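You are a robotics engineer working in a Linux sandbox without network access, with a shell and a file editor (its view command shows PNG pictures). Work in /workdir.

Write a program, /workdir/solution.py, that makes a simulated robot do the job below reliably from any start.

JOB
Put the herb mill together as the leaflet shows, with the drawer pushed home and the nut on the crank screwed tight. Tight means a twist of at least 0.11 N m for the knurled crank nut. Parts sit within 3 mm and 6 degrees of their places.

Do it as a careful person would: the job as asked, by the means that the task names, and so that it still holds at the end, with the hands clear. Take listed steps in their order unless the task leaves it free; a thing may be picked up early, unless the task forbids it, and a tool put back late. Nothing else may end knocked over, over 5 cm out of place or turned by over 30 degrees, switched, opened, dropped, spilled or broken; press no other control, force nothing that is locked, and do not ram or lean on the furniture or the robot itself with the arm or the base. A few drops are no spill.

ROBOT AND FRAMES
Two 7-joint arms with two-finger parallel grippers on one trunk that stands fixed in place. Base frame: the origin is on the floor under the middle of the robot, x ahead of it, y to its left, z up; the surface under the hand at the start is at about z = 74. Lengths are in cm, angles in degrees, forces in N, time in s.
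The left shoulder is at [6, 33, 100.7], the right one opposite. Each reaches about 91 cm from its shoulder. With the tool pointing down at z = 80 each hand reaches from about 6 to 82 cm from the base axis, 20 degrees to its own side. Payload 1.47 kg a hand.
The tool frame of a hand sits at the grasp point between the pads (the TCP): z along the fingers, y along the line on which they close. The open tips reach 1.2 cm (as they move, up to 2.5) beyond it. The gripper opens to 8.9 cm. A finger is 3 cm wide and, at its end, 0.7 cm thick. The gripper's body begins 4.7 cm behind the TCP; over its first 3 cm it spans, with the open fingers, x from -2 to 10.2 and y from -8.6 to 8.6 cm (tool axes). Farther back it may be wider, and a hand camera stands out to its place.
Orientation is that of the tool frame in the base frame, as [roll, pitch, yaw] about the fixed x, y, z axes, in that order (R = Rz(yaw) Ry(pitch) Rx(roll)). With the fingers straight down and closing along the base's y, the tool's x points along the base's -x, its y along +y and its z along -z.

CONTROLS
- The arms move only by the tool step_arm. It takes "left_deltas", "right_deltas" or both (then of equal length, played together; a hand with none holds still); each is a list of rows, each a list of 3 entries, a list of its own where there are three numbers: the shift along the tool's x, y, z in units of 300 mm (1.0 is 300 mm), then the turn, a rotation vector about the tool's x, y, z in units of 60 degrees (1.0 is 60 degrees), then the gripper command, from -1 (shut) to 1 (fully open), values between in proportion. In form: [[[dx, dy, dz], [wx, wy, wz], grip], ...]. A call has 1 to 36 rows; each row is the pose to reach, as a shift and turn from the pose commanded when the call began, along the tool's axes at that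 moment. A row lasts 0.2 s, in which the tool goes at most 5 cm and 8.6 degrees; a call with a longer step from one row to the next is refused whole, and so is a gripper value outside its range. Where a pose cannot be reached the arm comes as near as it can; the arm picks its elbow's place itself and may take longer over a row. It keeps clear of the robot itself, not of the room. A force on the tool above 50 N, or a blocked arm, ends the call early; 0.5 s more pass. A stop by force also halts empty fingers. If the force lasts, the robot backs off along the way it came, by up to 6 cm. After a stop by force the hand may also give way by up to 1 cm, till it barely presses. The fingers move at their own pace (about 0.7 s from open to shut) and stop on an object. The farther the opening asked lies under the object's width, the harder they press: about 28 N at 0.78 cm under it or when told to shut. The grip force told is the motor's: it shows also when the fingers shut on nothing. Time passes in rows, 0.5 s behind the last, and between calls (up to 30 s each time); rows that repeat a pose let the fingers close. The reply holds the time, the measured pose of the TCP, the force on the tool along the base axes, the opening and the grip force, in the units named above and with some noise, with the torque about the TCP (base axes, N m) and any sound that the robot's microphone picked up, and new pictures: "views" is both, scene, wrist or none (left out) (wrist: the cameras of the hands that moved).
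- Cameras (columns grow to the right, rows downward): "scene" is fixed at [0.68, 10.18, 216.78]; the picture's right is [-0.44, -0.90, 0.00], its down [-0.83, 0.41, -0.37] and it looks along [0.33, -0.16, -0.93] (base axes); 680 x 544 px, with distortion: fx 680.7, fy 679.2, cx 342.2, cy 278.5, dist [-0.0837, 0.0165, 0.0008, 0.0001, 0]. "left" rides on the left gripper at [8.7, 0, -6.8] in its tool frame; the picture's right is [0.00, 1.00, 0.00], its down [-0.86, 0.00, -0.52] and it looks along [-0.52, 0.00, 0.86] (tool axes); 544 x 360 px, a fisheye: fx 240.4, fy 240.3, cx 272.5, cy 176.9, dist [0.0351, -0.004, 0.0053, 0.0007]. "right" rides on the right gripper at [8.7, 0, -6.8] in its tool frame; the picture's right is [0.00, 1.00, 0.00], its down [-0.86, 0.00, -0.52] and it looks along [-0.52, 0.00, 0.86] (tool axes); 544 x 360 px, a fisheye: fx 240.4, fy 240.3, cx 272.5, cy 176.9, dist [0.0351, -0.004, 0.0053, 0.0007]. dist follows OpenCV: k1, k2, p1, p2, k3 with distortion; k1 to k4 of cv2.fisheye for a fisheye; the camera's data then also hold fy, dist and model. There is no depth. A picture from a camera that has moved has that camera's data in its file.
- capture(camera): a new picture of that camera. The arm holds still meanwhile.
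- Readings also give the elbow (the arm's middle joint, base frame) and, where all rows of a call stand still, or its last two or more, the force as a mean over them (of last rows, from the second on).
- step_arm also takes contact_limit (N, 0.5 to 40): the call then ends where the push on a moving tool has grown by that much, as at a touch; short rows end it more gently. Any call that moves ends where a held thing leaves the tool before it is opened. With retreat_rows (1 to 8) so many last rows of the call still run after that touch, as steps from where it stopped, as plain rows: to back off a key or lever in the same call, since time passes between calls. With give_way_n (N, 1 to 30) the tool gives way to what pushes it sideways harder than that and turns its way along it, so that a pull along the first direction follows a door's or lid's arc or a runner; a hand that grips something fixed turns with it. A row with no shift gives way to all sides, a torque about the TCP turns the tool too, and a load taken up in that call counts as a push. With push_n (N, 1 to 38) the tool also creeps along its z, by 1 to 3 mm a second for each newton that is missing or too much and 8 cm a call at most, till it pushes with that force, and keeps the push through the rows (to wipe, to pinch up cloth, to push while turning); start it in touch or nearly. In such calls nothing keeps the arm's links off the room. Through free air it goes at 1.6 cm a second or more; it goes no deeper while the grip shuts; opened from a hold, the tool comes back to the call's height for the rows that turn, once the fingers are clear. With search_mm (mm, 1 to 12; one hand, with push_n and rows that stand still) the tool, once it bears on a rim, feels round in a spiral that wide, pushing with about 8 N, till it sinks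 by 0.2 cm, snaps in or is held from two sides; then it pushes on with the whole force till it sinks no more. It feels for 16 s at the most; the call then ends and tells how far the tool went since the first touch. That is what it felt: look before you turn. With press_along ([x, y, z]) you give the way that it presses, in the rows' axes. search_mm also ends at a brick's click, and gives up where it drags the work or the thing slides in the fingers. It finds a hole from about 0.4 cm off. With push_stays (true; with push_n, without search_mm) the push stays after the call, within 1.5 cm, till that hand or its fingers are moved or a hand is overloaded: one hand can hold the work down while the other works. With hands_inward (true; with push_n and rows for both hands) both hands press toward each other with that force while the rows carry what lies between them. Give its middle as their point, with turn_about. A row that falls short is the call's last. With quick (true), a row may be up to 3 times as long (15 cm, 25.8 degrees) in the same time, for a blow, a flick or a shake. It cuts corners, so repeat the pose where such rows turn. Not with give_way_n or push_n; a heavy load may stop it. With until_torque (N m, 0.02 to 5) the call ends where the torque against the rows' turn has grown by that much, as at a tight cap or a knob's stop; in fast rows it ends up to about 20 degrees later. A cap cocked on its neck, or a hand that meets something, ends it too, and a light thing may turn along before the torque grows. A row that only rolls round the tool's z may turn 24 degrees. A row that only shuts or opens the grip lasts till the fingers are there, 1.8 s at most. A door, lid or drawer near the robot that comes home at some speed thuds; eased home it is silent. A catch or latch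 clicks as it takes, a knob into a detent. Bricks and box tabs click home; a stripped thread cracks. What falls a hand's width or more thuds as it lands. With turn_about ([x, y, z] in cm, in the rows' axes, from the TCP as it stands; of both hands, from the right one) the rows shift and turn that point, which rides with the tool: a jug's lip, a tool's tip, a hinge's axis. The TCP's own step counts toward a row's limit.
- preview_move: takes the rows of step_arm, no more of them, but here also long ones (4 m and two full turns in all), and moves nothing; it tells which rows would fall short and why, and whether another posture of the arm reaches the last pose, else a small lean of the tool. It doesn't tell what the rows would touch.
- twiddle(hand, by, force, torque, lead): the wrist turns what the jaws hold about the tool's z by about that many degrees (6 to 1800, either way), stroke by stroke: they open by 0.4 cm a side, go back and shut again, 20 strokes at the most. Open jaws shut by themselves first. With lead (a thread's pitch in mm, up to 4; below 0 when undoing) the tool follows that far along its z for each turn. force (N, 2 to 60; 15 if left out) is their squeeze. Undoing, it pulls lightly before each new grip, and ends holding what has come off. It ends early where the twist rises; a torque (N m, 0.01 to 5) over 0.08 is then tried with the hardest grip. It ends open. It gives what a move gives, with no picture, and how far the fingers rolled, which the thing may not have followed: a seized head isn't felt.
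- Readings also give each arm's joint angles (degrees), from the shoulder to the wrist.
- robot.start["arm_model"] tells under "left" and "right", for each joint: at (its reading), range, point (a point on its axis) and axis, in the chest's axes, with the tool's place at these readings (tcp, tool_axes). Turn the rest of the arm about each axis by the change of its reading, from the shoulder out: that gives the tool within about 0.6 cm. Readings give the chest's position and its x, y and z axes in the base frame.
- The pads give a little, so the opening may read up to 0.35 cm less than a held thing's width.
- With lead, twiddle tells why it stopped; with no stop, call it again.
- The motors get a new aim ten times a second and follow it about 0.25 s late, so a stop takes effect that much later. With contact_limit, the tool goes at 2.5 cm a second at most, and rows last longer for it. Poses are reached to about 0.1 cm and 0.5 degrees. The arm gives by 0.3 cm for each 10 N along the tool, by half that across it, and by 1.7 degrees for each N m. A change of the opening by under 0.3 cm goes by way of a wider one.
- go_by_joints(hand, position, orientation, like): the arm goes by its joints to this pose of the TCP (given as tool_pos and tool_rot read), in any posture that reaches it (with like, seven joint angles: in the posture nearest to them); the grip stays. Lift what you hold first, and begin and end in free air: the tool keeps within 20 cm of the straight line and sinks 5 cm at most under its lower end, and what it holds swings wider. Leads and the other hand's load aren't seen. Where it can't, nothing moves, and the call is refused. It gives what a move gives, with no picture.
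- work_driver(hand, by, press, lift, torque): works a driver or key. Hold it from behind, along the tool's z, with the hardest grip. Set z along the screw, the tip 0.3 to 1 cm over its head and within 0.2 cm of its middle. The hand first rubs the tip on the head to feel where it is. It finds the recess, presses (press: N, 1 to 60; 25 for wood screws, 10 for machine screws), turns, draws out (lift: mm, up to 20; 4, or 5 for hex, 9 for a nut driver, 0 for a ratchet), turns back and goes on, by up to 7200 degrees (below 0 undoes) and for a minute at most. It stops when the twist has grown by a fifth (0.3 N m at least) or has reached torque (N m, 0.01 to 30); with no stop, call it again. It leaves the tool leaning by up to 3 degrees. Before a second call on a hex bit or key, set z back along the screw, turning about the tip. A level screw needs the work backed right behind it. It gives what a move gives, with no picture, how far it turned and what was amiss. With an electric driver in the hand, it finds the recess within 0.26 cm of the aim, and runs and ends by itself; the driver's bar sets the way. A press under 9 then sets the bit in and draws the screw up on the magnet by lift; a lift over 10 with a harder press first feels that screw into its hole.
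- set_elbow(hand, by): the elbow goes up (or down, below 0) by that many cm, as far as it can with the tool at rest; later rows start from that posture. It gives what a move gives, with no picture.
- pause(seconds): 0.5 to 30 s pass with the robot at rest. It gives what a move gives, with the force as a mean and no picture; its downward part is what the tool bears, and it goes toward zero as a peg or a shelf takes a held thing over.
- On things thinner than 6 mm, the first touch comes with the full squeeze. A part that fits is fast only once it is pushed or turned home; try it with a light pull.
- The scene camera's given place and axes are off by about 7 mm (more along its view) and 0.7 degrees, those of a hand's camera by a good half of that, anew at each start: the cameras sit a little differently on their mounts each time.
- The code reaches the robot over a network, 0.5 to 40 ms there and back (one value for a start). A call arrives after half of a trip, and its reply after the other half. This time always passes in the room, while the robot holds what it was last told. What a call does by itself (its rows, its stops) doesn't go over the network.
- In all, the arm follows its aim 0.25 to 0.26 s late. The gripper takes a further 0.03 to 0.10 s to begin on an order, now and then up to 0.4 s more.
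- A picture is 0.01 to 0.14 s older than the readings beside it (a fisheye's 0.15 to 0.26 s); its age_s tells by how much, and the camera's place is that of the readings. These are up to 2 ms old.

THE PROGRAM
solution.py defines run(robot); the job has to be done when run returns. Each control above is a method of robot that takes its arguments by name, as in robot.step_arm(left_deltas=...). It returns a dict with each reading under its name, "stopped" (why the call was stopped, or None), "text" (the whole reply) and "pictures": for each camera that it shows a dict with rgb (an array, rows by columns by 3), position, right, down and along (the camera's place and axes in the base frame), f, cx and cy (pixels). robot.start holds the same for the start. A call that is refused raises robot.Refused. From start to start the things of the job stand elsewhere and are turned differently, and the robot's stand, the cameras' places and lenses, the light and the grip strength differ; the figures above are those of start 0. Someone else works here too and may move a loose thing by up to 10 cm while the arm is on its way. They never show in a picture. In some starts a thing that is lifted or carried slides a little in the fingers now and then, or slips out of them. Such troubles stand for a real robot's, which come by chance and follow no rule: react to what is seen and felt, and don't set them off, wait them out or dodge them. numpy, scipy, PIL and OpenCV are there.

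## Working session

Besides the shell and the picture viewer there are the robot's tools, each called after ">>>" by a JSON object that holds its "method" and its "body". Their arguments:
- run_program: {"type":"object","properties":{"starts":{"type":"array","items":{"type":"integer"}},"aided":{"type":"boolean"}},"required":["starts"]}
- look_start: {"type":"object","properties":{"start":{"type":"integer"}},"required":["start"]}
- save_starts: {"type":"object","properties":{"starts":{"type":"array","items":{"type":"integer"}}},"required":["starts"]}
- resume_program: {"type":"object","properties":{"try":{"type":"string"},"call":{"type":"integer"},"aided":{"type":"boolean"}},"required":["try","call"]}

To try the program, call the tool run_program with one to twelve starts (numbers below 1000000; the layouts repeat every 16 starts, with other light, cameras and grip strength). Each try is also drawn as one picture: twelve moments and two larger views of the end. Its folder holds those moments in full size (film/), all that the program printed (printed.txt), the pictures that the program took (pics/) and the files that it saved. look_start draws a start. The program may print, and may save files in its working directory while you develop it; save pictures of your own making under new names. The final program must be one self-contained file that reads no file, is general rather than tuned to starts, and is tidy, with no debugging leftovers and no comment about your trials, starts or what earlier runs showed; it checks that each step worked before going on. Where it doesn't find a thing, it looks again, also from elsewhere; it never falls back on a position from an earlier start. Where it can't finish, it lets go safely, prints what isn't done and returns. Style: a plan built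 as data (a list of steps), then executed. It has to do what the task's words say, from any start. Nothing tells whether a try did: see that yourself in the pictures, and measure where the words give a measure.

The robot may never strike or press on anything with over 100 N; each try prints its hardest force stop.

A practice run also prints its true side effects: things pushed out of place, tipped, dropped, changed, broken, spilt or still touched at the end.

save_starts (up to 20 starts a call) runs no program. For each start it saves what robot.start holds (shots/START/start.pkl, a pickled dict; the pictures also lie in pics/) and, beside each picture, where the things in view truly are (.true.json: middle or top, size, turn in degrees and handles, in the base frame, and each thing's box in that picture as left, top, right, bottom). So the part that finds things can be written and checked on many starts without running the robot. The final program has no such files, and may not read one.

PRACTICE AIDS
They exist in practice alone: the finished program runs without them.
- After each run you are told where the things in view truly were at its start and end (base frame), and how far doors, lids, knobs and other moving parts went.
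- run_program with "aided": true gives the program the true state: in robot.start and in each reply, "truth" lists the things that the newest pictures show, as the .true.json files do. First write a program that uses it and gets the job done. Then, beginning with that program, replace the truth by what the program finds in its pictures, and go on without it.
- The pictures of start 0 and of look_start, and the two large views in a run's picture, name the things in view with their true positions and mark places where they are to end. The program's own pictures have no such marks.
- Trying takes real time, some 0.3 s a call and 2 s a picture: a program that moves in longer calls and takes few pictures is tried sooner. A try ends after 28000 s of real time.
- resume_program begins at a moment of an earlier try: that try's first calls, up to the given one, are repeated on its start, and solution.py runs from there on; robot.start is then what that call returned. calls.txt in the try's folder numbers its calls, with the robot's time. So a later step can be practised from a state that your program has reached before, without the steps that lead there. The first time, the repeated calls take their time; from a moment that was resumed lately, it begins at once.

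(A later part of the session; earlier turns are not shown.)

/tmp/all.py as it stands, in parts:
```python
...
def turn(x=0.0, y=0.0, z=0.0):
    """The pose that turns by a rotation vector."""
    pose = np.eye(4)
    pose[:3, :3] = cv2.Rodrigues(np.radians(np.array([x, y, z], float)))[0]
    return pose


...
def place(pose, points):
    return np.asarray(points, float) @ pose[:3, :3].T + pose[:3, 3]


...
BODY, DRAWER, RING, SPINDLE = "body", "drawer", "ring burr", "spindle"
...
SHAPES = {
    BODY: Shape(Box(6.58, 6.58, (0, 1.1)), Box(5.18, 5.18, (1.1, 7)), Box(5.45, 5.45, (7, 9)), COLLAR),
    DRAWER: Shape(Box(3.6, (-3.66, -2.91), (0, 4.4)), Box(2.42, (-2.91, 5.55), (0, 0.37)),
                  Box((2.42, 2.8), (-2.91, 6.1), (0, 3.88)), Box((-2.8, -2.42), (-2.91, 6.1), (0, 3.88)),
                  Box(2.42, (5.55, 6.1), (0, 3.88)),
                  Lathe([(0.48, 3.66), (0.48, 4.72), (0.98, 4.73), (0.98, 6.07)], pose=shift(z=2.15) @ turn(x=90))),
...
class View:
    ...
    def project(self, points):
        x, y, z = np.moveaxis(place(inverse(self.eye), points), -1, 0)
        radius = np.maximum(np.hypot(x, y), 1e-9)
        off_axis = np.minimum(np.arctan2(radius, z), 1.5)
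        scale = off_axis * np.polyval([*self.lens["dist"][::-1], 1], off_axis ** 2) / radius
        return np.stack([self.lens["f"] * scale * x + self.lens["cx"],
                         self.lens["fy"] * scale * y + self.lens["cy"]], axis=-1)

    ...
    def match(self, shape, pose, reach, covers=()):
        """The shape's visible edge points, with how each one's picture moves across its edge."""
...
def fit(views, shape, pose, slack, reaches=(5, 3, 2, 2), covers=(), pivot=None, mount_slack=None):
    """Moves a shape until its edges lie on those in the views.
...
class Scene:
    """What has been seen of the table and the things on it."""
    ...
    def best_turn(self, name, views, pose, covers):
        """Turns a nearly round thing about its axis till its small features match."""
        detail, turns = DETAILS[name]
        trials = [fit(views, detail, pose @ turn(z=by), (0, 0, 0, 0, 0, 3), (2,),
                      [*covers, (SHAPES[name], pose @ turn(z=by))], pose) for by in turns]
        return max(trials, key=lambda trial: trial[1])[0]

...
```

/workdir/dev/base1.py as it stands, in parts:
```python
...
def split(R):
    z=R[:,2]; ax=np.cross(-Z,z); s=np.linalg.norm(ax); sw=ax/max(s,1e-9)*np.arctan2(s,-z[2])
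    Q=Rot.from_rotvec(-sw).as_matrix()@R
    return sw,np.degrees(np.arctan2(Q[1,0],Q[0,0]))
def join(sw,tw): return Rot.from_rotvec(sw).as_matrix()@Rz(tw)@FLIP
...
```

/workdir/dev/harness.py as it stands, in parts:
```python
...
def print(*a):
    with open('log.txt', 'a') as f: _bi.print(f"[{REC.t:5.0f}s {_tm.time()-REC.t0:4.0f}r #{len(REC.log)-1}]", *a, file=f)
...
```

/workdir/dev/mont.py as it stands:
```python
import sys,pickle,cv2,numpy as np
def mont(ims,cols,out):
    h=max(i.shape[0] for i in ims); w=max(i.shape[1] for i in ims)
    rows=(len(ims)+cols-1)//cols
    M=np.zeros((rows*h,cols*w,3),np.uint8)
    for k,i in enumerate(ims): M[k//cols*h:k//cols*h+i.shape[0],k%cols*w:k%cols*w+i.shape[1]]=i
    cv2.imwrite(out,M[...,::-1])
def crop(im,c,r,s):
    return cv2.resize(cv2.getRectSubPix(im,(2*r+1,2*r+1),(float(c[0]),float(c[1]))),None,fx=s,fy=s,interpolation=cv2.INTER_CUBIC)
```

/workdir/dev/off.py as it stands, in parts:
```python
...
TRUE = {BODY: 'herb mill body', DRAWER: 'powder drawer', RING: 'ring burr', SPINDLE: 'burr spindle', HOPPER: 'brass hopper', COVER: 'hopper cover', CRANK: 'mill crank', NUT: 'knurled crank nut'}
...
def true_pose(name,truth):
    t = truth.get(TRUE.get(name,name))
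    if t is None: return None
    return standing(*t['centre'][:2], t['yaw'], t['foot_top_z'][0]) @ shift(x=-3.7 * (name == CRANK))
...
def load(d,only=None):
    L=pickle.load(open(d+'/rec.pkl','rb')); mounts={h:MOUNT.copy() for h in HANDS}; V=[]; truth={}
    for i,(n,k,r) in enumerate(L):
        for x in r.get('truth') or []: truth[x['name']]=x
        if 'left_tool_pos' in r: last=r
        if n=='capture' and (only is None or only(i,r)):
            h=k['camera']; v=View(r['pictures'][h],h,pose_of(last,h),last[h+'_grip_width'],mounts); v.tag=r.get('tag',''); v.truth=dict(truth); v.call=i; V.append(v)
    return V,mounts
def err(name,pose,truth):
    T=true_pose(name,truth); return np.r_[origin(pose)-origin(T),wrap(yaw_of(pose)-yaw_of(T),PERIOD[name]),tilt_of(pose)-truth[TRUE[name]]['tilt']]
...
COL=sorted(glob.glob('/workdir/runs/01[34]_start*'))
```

View /tmp/a.png

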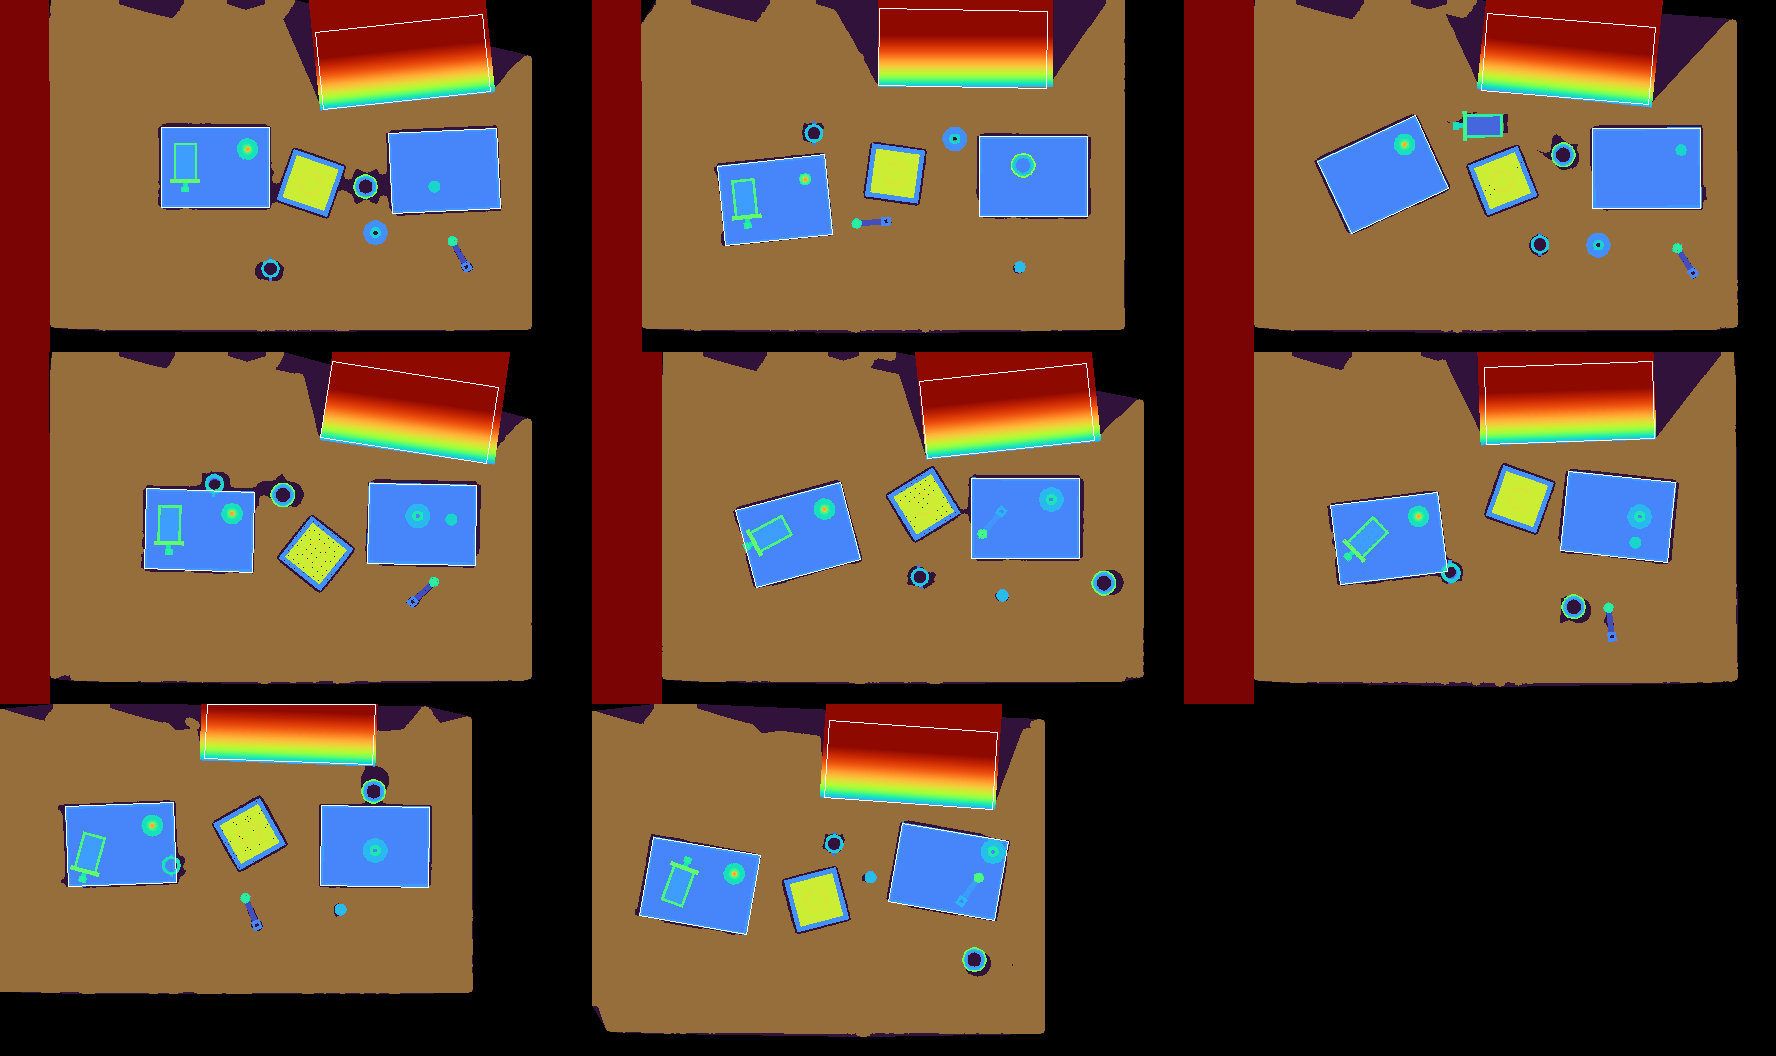

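View /tmp/b.png

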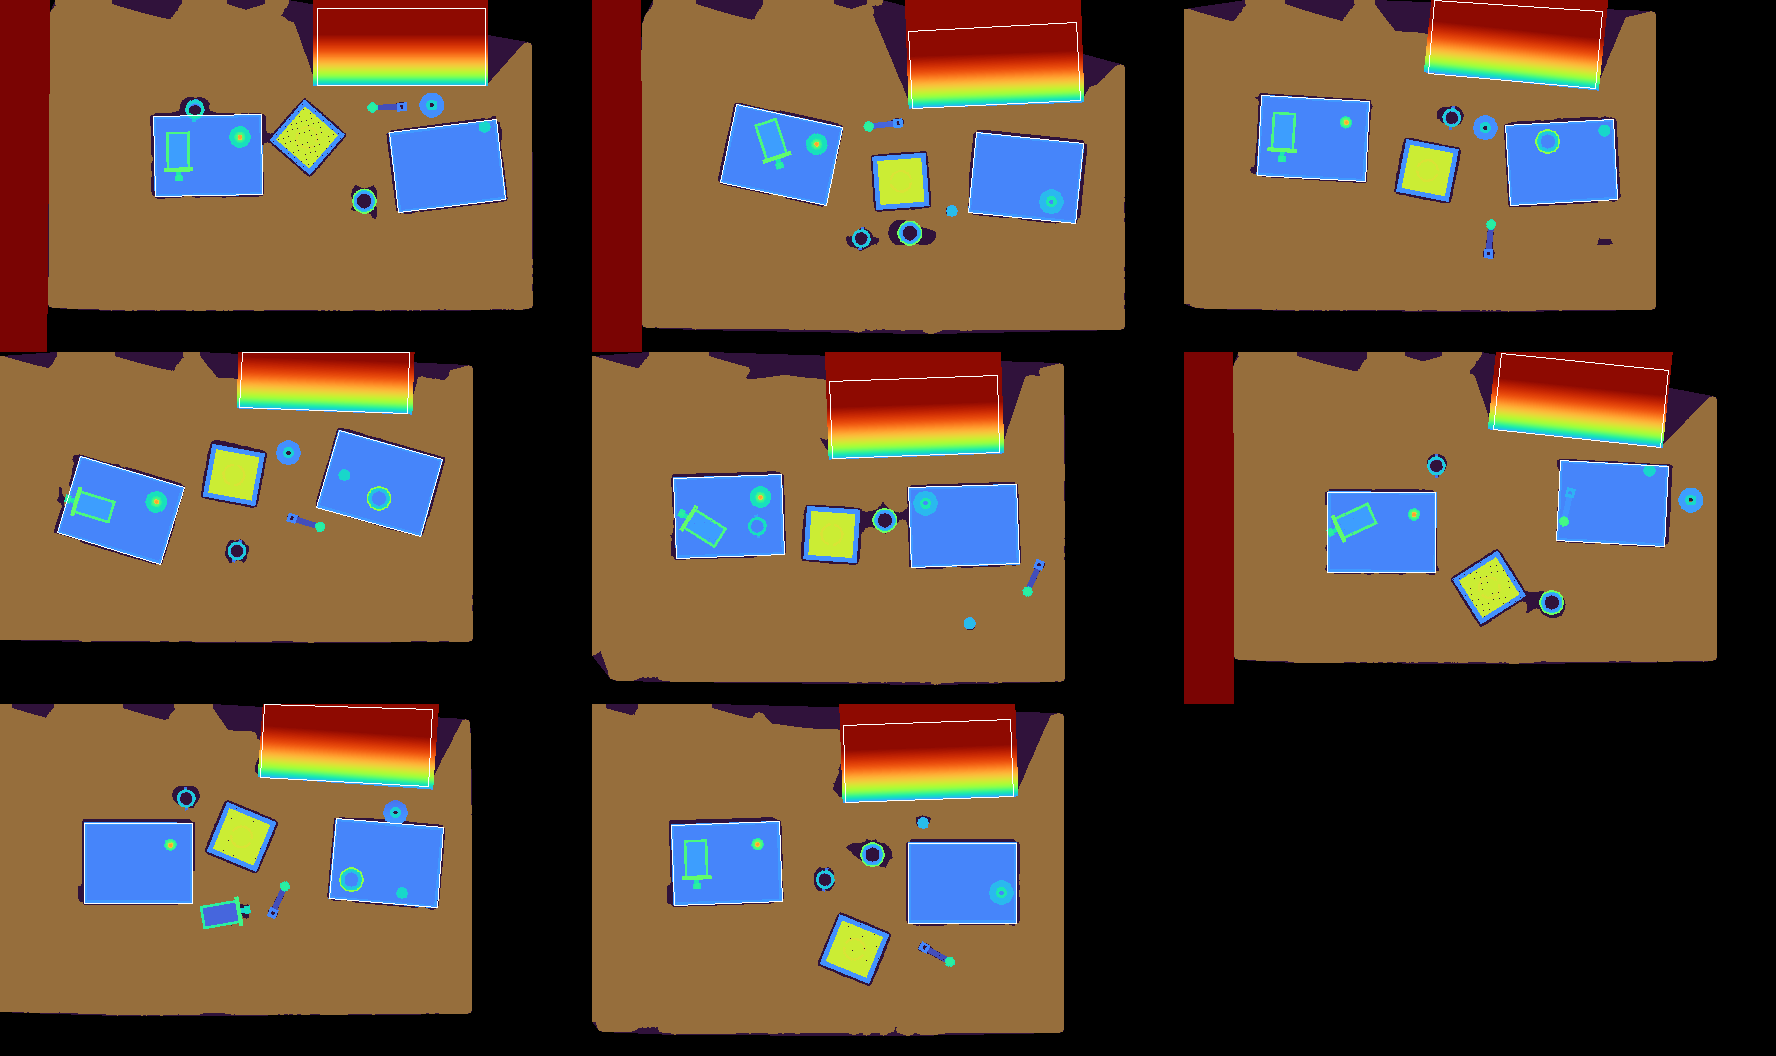

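```bash
cd /workdir/dev && (python3 t5.py "body,drawer,ring burr,crank" /tmp/a.png > /tmp/o0.txt 2>&1 & python3 t5.py "spindle,hopper,cover,nut" /tmp/b.png > /tmp/o1.txt 2>&1; wait); cat /tmp/o0.txt /tmp/o1.txt
```

```text
body 16 two views dx dy dz tilt sup | one view | vs truth
  mean [ 0.    0.01 -0.    0.17  0.74  0.    0.01 -0.01  0.19  0.75 -0.    0.    0.02] 
  std  [0.01 0.02 0.01 0.09 0.03 0.01 0.02 0.02 0.11 0.03 0.03 0.03 0.3 ]
    h 2.78 9.0 n 84 -> [2.75 8.92] clar 0.96 sup 0.71 0.74
    h 2.78 9.7 n 186 -> [2.82 9.68] clar 0.79 sup 0.57 0.63
    h 5.18 1.1 n 2701 -> [5.17 1.11] clar 0.88 sup 0.72 0.72
    h 5.45 7.0 n 3420 -> [5.43 6.93] clar 0.90 sup 0.52 0.53
    h 5.45 9.0 n 13392 -> [5.45 9.  ] clar 0.98 sup 0.82 0.82
    h 6.58 0.0 n 3355 -> [6.56 0.17] clar 1.00 sup 0.79 0.90
    h 6.58 1.1 n 7188 -> [6.62 0.93] clar 1.00 sup 0.75 0.83
    o 2.35 9.0 n 2361 -> [2.34 9.08] clar 0.98 sup 0.78 0.84
    o 2.35 9.7 n 3906 -> [2.37 9.69] clar 0.93 sup 0.66 0.67
    o 2.78 9.0 n 1990 -> [2.78 8.94] clar 0.96 sup 0.73 0.75
    o 2.78 9.7 n 4464 -> [2.82 9.68] clar 0.80 sup 0.55 0.62
    z 5.18 5.18 n 1544 -> [5.18 5.19] clar 0.91 sup 0.77 0.77
    z 5.45 5.45 n 913 -> [5.46 5.46] clar 0.99 sup 0.79 0.80
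    z 6.58 6.58 n 337 -> [6.53 6.54] clar 0.99 sup 0.74 0.87
drawer 14 two views dx dy dz tilt sup | one view | vs truth
  mean [ 0.01  0.01 -0.03  0.35  0.74  0.01  0.02 -0.04  0.44  0.78 -0.01  0.02 -0.14] 
  std  [0.01 0.01 0.04 0.2  0.06 0.03 0.02 0.05 0.16 0.08 0.04 0.03 0.31]
    o 0.48 -4.72 n 85 -> [ 0.47 -4.79] clar 1.00 sup 0.61 0.78
    o 0.98 -6.07 n 315 -> [ 0.95 -6.01] clar 0.83 sup 0.48 0.59
    o 0.98 -4.73 n 190 -> [ 1.06 -4.68] clar 0.90 sup 0.59 0.72
    x -3.66 0.0 n 40 -> [-3.64 -0.02] clar 0.92 sup 0.74 0.75
    x -3.66 4.4 n 672 -> [-3.65  4.4 ] clar 0.87 sup 0.77 0.77
    x -2.91 0.37 n 416 -> [-2.84  0.44] clar 0.77 sup 0.56 0.61
    x -2.91 3.88 n 156 -> [-3.01  3.74] clar 0.91 sup 0.60 0.83
    x -2.91 4.4 n 672 -> [-2.91  4.38] clar 0.97 sup 0.83 0.84
    x 5.55 0.37 n 256 -> [5.53 0.33] clar 0.90 sup 0.74 0.78
    x 5.55 3.88 n 448 -> [5.52 3.88] clar 1.00 sup 0.83 0.91
    x 6.1 0.0 n 264 -> [6.11 0.05] clar 0.95 sup 0.80 0.80
    x 6.1 3.88 n 616 -> [6.11 3.85] clar 0.82 sup 0.62 0.63
    y 2.42 0.37 n 1485 -> [2.42 0.4 ] clar 0.67 sup 0.57 0.57
    y 2.42 3.88 n 1564 -> [2.41 3.9 ] clar 1.00 sup 0.88 0.89
    y 2.8 3.88 n 1676 -> [2.79 3.91] clar 0.90 sup 0.79 0.80
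    y 3.6 4.4 n 168 -> [3.59 4.36] clar 0.85 sup 0.67 0.72
    z 2.42 -2.91 n 264 -> [ 2.43 -2.87] clar 0.94 sup 0.71 0.73
    z 2.42 5.55 n 54 -> [2.41 5.42] clar 0.92 sup 0.57 0.67
    z 3.6 -3.66 n 79 -> [ 3.61 -3.56] clar 0.85 sup 0.56 0.79
    z 3.6 -2.91 n 327 -> [ 3.55 -2.9 ] clar 0.97 sup 0.68 0.86
ring burr 11 two views dx dy dz tilt sup | one view | vs truth
  mean [-0.02  0.02 -0.07  0.53  0.77 -0.   -0.05  0.04  0.97  0.75 -0.01  0.01 -0.14] 
  std  [0.02 0.06 0.09 0.46 0.04 0.04 0.03 0.09 0.58 0.02 0.03 0.04 0.4 ]
    o 1.58 -0.0 n 536 -> [1.57 0.1 ] clar 0.75 sup 0.53 0.56
    o 1.77 2.2 n 792 -> [1.77 2.21] clar 1.00 sup 0.87 0.88
    o 2.25 0.0 n 214 -> [2.3  0.05] clar 0.86 sup 0.61 0.71
    o 2.25 2.2 n 1012 -> [2.24 2.16] clar 0.99 sup 0.78 0.81
    x 0.35 0.0 n 152 -> [0.36 0.03] clar 0.95 sup 0.85 0.86
    x 0.35 0.58 n 154 -> [0.35 0.57] clar 0.99 sup 0.93 0.93
    y 2.85 0.58 n 99 -> [2.83 0.61] clar 1.00 sup 0.83 0.86
    z 2.2 0.35 n 52 -> [2.21 0.36] clar 0.99 sup 0.96 0.98
    z 2.85 0.35 n 48 -> [2.85 0.37] clar 0.73 sup 0.58 0.61
crank 14 two views dx dy dz tilt sup | one view | vs truth
  mean [ 0.02 -0.    0.06  0.89  0.71 -0.06  0.   -0.08  1.1   0.73 -0.03 -0.02 -0.04] 
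  std  [0.05 0.02 0.09 0.65 0.06 0.06 0.07 0.04 0.78 0.06 0.04 0.06 0.46]
    o 0.8 3.8 n 448 -> [0.8  3.78] clar 0.77 sup 0.59 0.60
    o 1.0 0.3 n 109 -> [0.94 0.2 ] clar 0.84 sup 0.40 0.43
    o 1.2 3.3 n 542 -> [1.19 3.31] clar 0.52 sup 0.29 0.29
    x 0.48 0.0 n 132 -> [0.5  0.02] clar 0.62 sup 0.45 0.46
    x 0.48 0.9 n 168 -> [0.48 0.93] clar 0.84 sup 0.68 0.68
    x 0.72 0.0 n 851 -> [0.72 0.14] clar 0.99 sup 0.82 0.89
    x 0.72 0.3 n 982 -> [0.72 0.31] clar 0.99 sup 0.84 0.84
    x 1.08 0.0 n 133 -> [1.09 0.12] clar 0.97 sup 0.75 0.83
    x 1.08 0.9 n 392 -> [1.08 0.94] clar 0.98 sup 0.83 0.84
    y -1.08 0.0 n 54 -> [-1.08  0.04] clar 1.00 sup 0.94 0.97
    y -1.08 0.9 n 252 -> [-1.08  0.88] clar 0.99 sup 0.80 0.80
    y -0.48 0.0 n 64 -> [-0.46  0.09] clar 0.87 sup 0.65 0.68
    y -0.48 0.9 n 84 -> [-0.47  0.92] clar 0.91 sup 0.72 0.72
    y 0.48 0.9 n 84 -> [0.46 0.93] clar 0.83 sup 0.62 0.63
    y 1.08 0.0 n 75 -> [1.07 0.07] clar 0.98 sup 0.71 0.75
    y 1.08 0.3 n 70 -> [1.11 0.33] clar 0.99 sup 0.70 0.72
    y 1.08 0.9 n 252 -> [1.08 0.88] clar 0.94 sup 0.64 0.64
    z -1.08 1.08 n 73 -> [-1.06  1.07] clar 1.00 sup 0.89 0.91
    z -0.48 0.48 n 62 -> [-0.46  0.49] clar 0.74 sup 0.63 0.66
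    z 0.48 0.48 n 57 -> [0.49 0.48] clar 0.73 sup 0.68 0.69
    z 1.08 1.08 n 72 -> [1.07 1.07] clar 0.98 sup 0.85 0.85
spindle 15 two views dx dy dz tilt sup | one view | vs truth
  mean [ 0.02  0.03  0.06  0.27  0.65 -0.03  0.02 -0.13  0.58  0.68 -0.01  0.04  2.29] 
  std  [0.02 0.02 0.07 0.16 0.04 0.04 0.03 0.12 0.23 0.04 0.04 0.06 1.12]
    h 0.41 10.74 n 282 -> [ 0.34 10.59] clar 0.93 sup 0.38 0.50
    h 0.41 11.67 n 328 -> [ 0.38 11.72] clar 0.82 sup 0.40 0.42
    h 1.45 2.0 n 45 -> [1.41 1.96] clar 1.00 sup 0.84 0.88
    o 0.3 11.67 n 365 -> [ 0.33 11.65] clar 0.83 sup 0.55 0.58
    o 0.3 12.93 n 480 -> [ 0.29 12.97] clar 0.93 sup 0.73 0.75
    o 0.6 4.1 n 143 -> [0.53 4.09] clar 0.84 sup 0.45 0.60
    o 0.6 10.74 n 420 -> [ 0.58 10.77] clar 0.76 sup 0.43 0.43
    o 0.7 4.1 n 246 -> [0.72 4.16] clar 0.73 sup 0.50 0.51
    o 1.45 2.0 n 678 -> [1.43 1.98] clar 0.97 sup 0.81 0.82
    z 0.41 0.41 n 163 -> [0.43 0.55] clar 0.93 sup 0.63 0.69
hopper 14 two views dx dy dz tilt sup | one view | vs truth
  mean [ 0.01  0.01  0.04  0.41  0.82  0.03 -0.02  0.04  0.4   0.78  0.02  0.05  0.  ] 
  std  [0.02 0.02 0.06 0.21 0.04 0.03 0.04 0.07 0.17 0.05 0.03 0.07 0.  ]
    o 1.84 0.81 n 795 -> [1.86 0.95] clar 0.98 sup 0.75 0.88
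    o 1.84 1.08 n 800 -> [1.85 1.  ] clar 0.99 sup 0.87 0.89
    o 2.38 1.39 n 901 -> [2.38 1.37] clar 0.97 sup 0.88 0.88
    o 2.67 0.0 n 269 -> [2.7  0.05] clar 0.98 sup 0.88 0.91
    o 2.75 5.6 n 1568 -> [2.75 5.58] clar 0.98 sup 0.81 0.81
    o 3.0 5.6 n 1680 -> [3.02 5.63] clar 0.93 sup 0.74 0.79
    x 1.84 0.81 n 44 -> [1.86 0.95] clar 0.97 sup 0.73 0.89
    x 1.84 1.08 n 45 -> [1.85 1.01] clar 0.98 sup 0.86 0.89
    x 3.0 5.6 n 56 -> [3.02 5.63] clar 0.94 sup 0.73 0.78
cover 14 two views dx dy dz tilt sup | one view | vs truth
  mean [ 0.02 -0.    0.05  0.32  0.8   0.05 -0.01  0.09  0.42  0.88 -0.01 -0.01  0.  ] 
  std  [0.02 0.01 0.05 0.2  0.12 0.03 0.03 0.06 0.21 0.06 0.03 0.04 0.  ]
    o 0.61 -0.0 n 239 -> [0.66 0.04] clar 0.98 sup 0.66 0.75
    o 0.61 2.44 n 448 -> [0.61 2.47] clar 0.99 sup 0.86 0.87
    o 1.31 1.09 n 189 -> [1.3  1.11] clar 1.00 sup 0.89 0.91
    o 1.31 2.44 n 728 -> [1.32 2.45] clar 1.00 sup 0.87 0.88
    o 3.0 0.58 n 368 -> [3.02 0.61] clar 0.95 sup 0.81 0.85
    o 3.0 1.08 n 1680 -> [3.   1.09] clar 0.86 sup 0.74 0.74
    x 3.0 1.08 n 56 -> [3.  1.1] clar 0.83 sup 0.72 0.72
nut 15 two views dx dy dz tilt sup | one view | vs truth
  mean [-0.07 -0.   -0.08  2.11  0.81 -0.06 -0.   -0.08  1.18  0.85  0.01  0.   -0.  ] 
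  std  [0.06 0.03 0.11 1.33 0.04 0.04 0.02 0.07 0.61 0.05 0.06 0.06 0.  ]
    o 1.22 1.79 n 720 -> [1.22 1.78] clar 0.98 sup 0.72 0.72
    o 1.4 0.5 n 215 -> [1.39 0.5 ] clar 0.97 sup 0.90 0.91
    o 1.4 1.47 n 179 -> [1.4  1.45] clar 0.97 sup 0.79 0.79
```

```bash
cd /workdir/dev && cat > t8.py <<'EOF'
from off import *
cal=pickle.load(open('/tmp/cal.pkl','rb')); ims=[]; S=Scene()
for d in COL:
    V,M=load(d,lambda i,r:r['tag'].split(' ',1)[-1] in (SPINDLE,RING)); M.update(cal[d][0]); line=d[-7:]
    for n in (SPINDLE,RING):
        U=[v for v in V if v.tag.endswith(n)]
        if len(U)<2: continue
        T=U[-1].truth; P=true_pose(n,T)
        if T[TRUE[n]]['tilt']: continue
        Q,s=fit(U,SHAPES[n],P@turn(z=43),[.5,.5,0,0,0,0],(4,3,2,2)); t=time.time()
        line+=f' | {n} '+' '.join('%.1f'%err(n,S.best_turn(n,W,Q,[]),T)[3] for W in (U[:1],U[1:],U))+' t%.1f'%(time.time()-t)
        if n==SPINDLE and len(ims)<12:
            Q=Q@turn(z=-43); v=U[1]; c=v.project(place(Q,[0,0,11.6])); k=6
            im=cv2.resize(cv2.getRectSubPix(v.lens['rgb'],(61,61),tuple(map(float,c))),None,fx=k,fy=k,interpolation=cv2.INTER_CUBIC); im2=im.copy()
            p,*_=v.match(SHAPES[n],Q,2)
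            for a in (v.project(p)-c+30.5)*k: cv2.circle(im2,tuple(a.round().astype(int)),2,(255,0,0),-1)
            ims+=[im,im2]
    print(line)
mont(ims,4,'/tmp/a.png')
EOF
python3 t8.py
```

```text
start16 | spindle 41.5 9.6 9.7 t0.2 | ring burr -0.1 -0.8 -0.6 t0.6
start17 | spindle -35.5 -4.5 -4.2 t0.2
start18 | spindle -37.8 3.3 3.4 t0.3 | ring burr 0.6 0.1 0.1 t0.8
start19 | spindle -37.6 2.3 2.4 t0.2 | ring burr 0.1 0.7 0.5 t0.6
start20 | spindle -37.8 3.4 3.6 t0.2 | ring burr 0.2 0.1 0.1 t0.8
start21 | spindle 34.5 22.5 32.7 t0.2 | ring burr -0.2 -0.6 -0.4 t0.6
start22 | spindle 43.9 3.1 2.9 t0.2
start23 | spindle 42.7 4.3 5.1 t0.2 | ring burr -0.2 0.2 0.1 t0.6
start25 | spindle 43.7 2.8 2.9 t0.2 | ring burr -0.3 -0.6 -0.5 t0.8
start26 | spindle 43.7 3.9 43.2 t0.3 | ring burr 0.3 -0.1 0.0 t0.7
start27 | spindle -38.7 3.6 32.4 t0.2
start28 | spindle 43.1 3.3 3.7 t0.2 | ring burr 0.0 -0.7 -0.4 t0.7
start29 | spindle -27.6 2.6 -27.7 t0.2
start30 | spindle 43.4 2.1 2.2 t0.3 | ring burr -0.0 0.4 0.3 t0.7
start31
start72 | spindle 42.8 2.2 2.5 t0.2 | ring burr -0.1 -1.1 -0.8 t0.6
```

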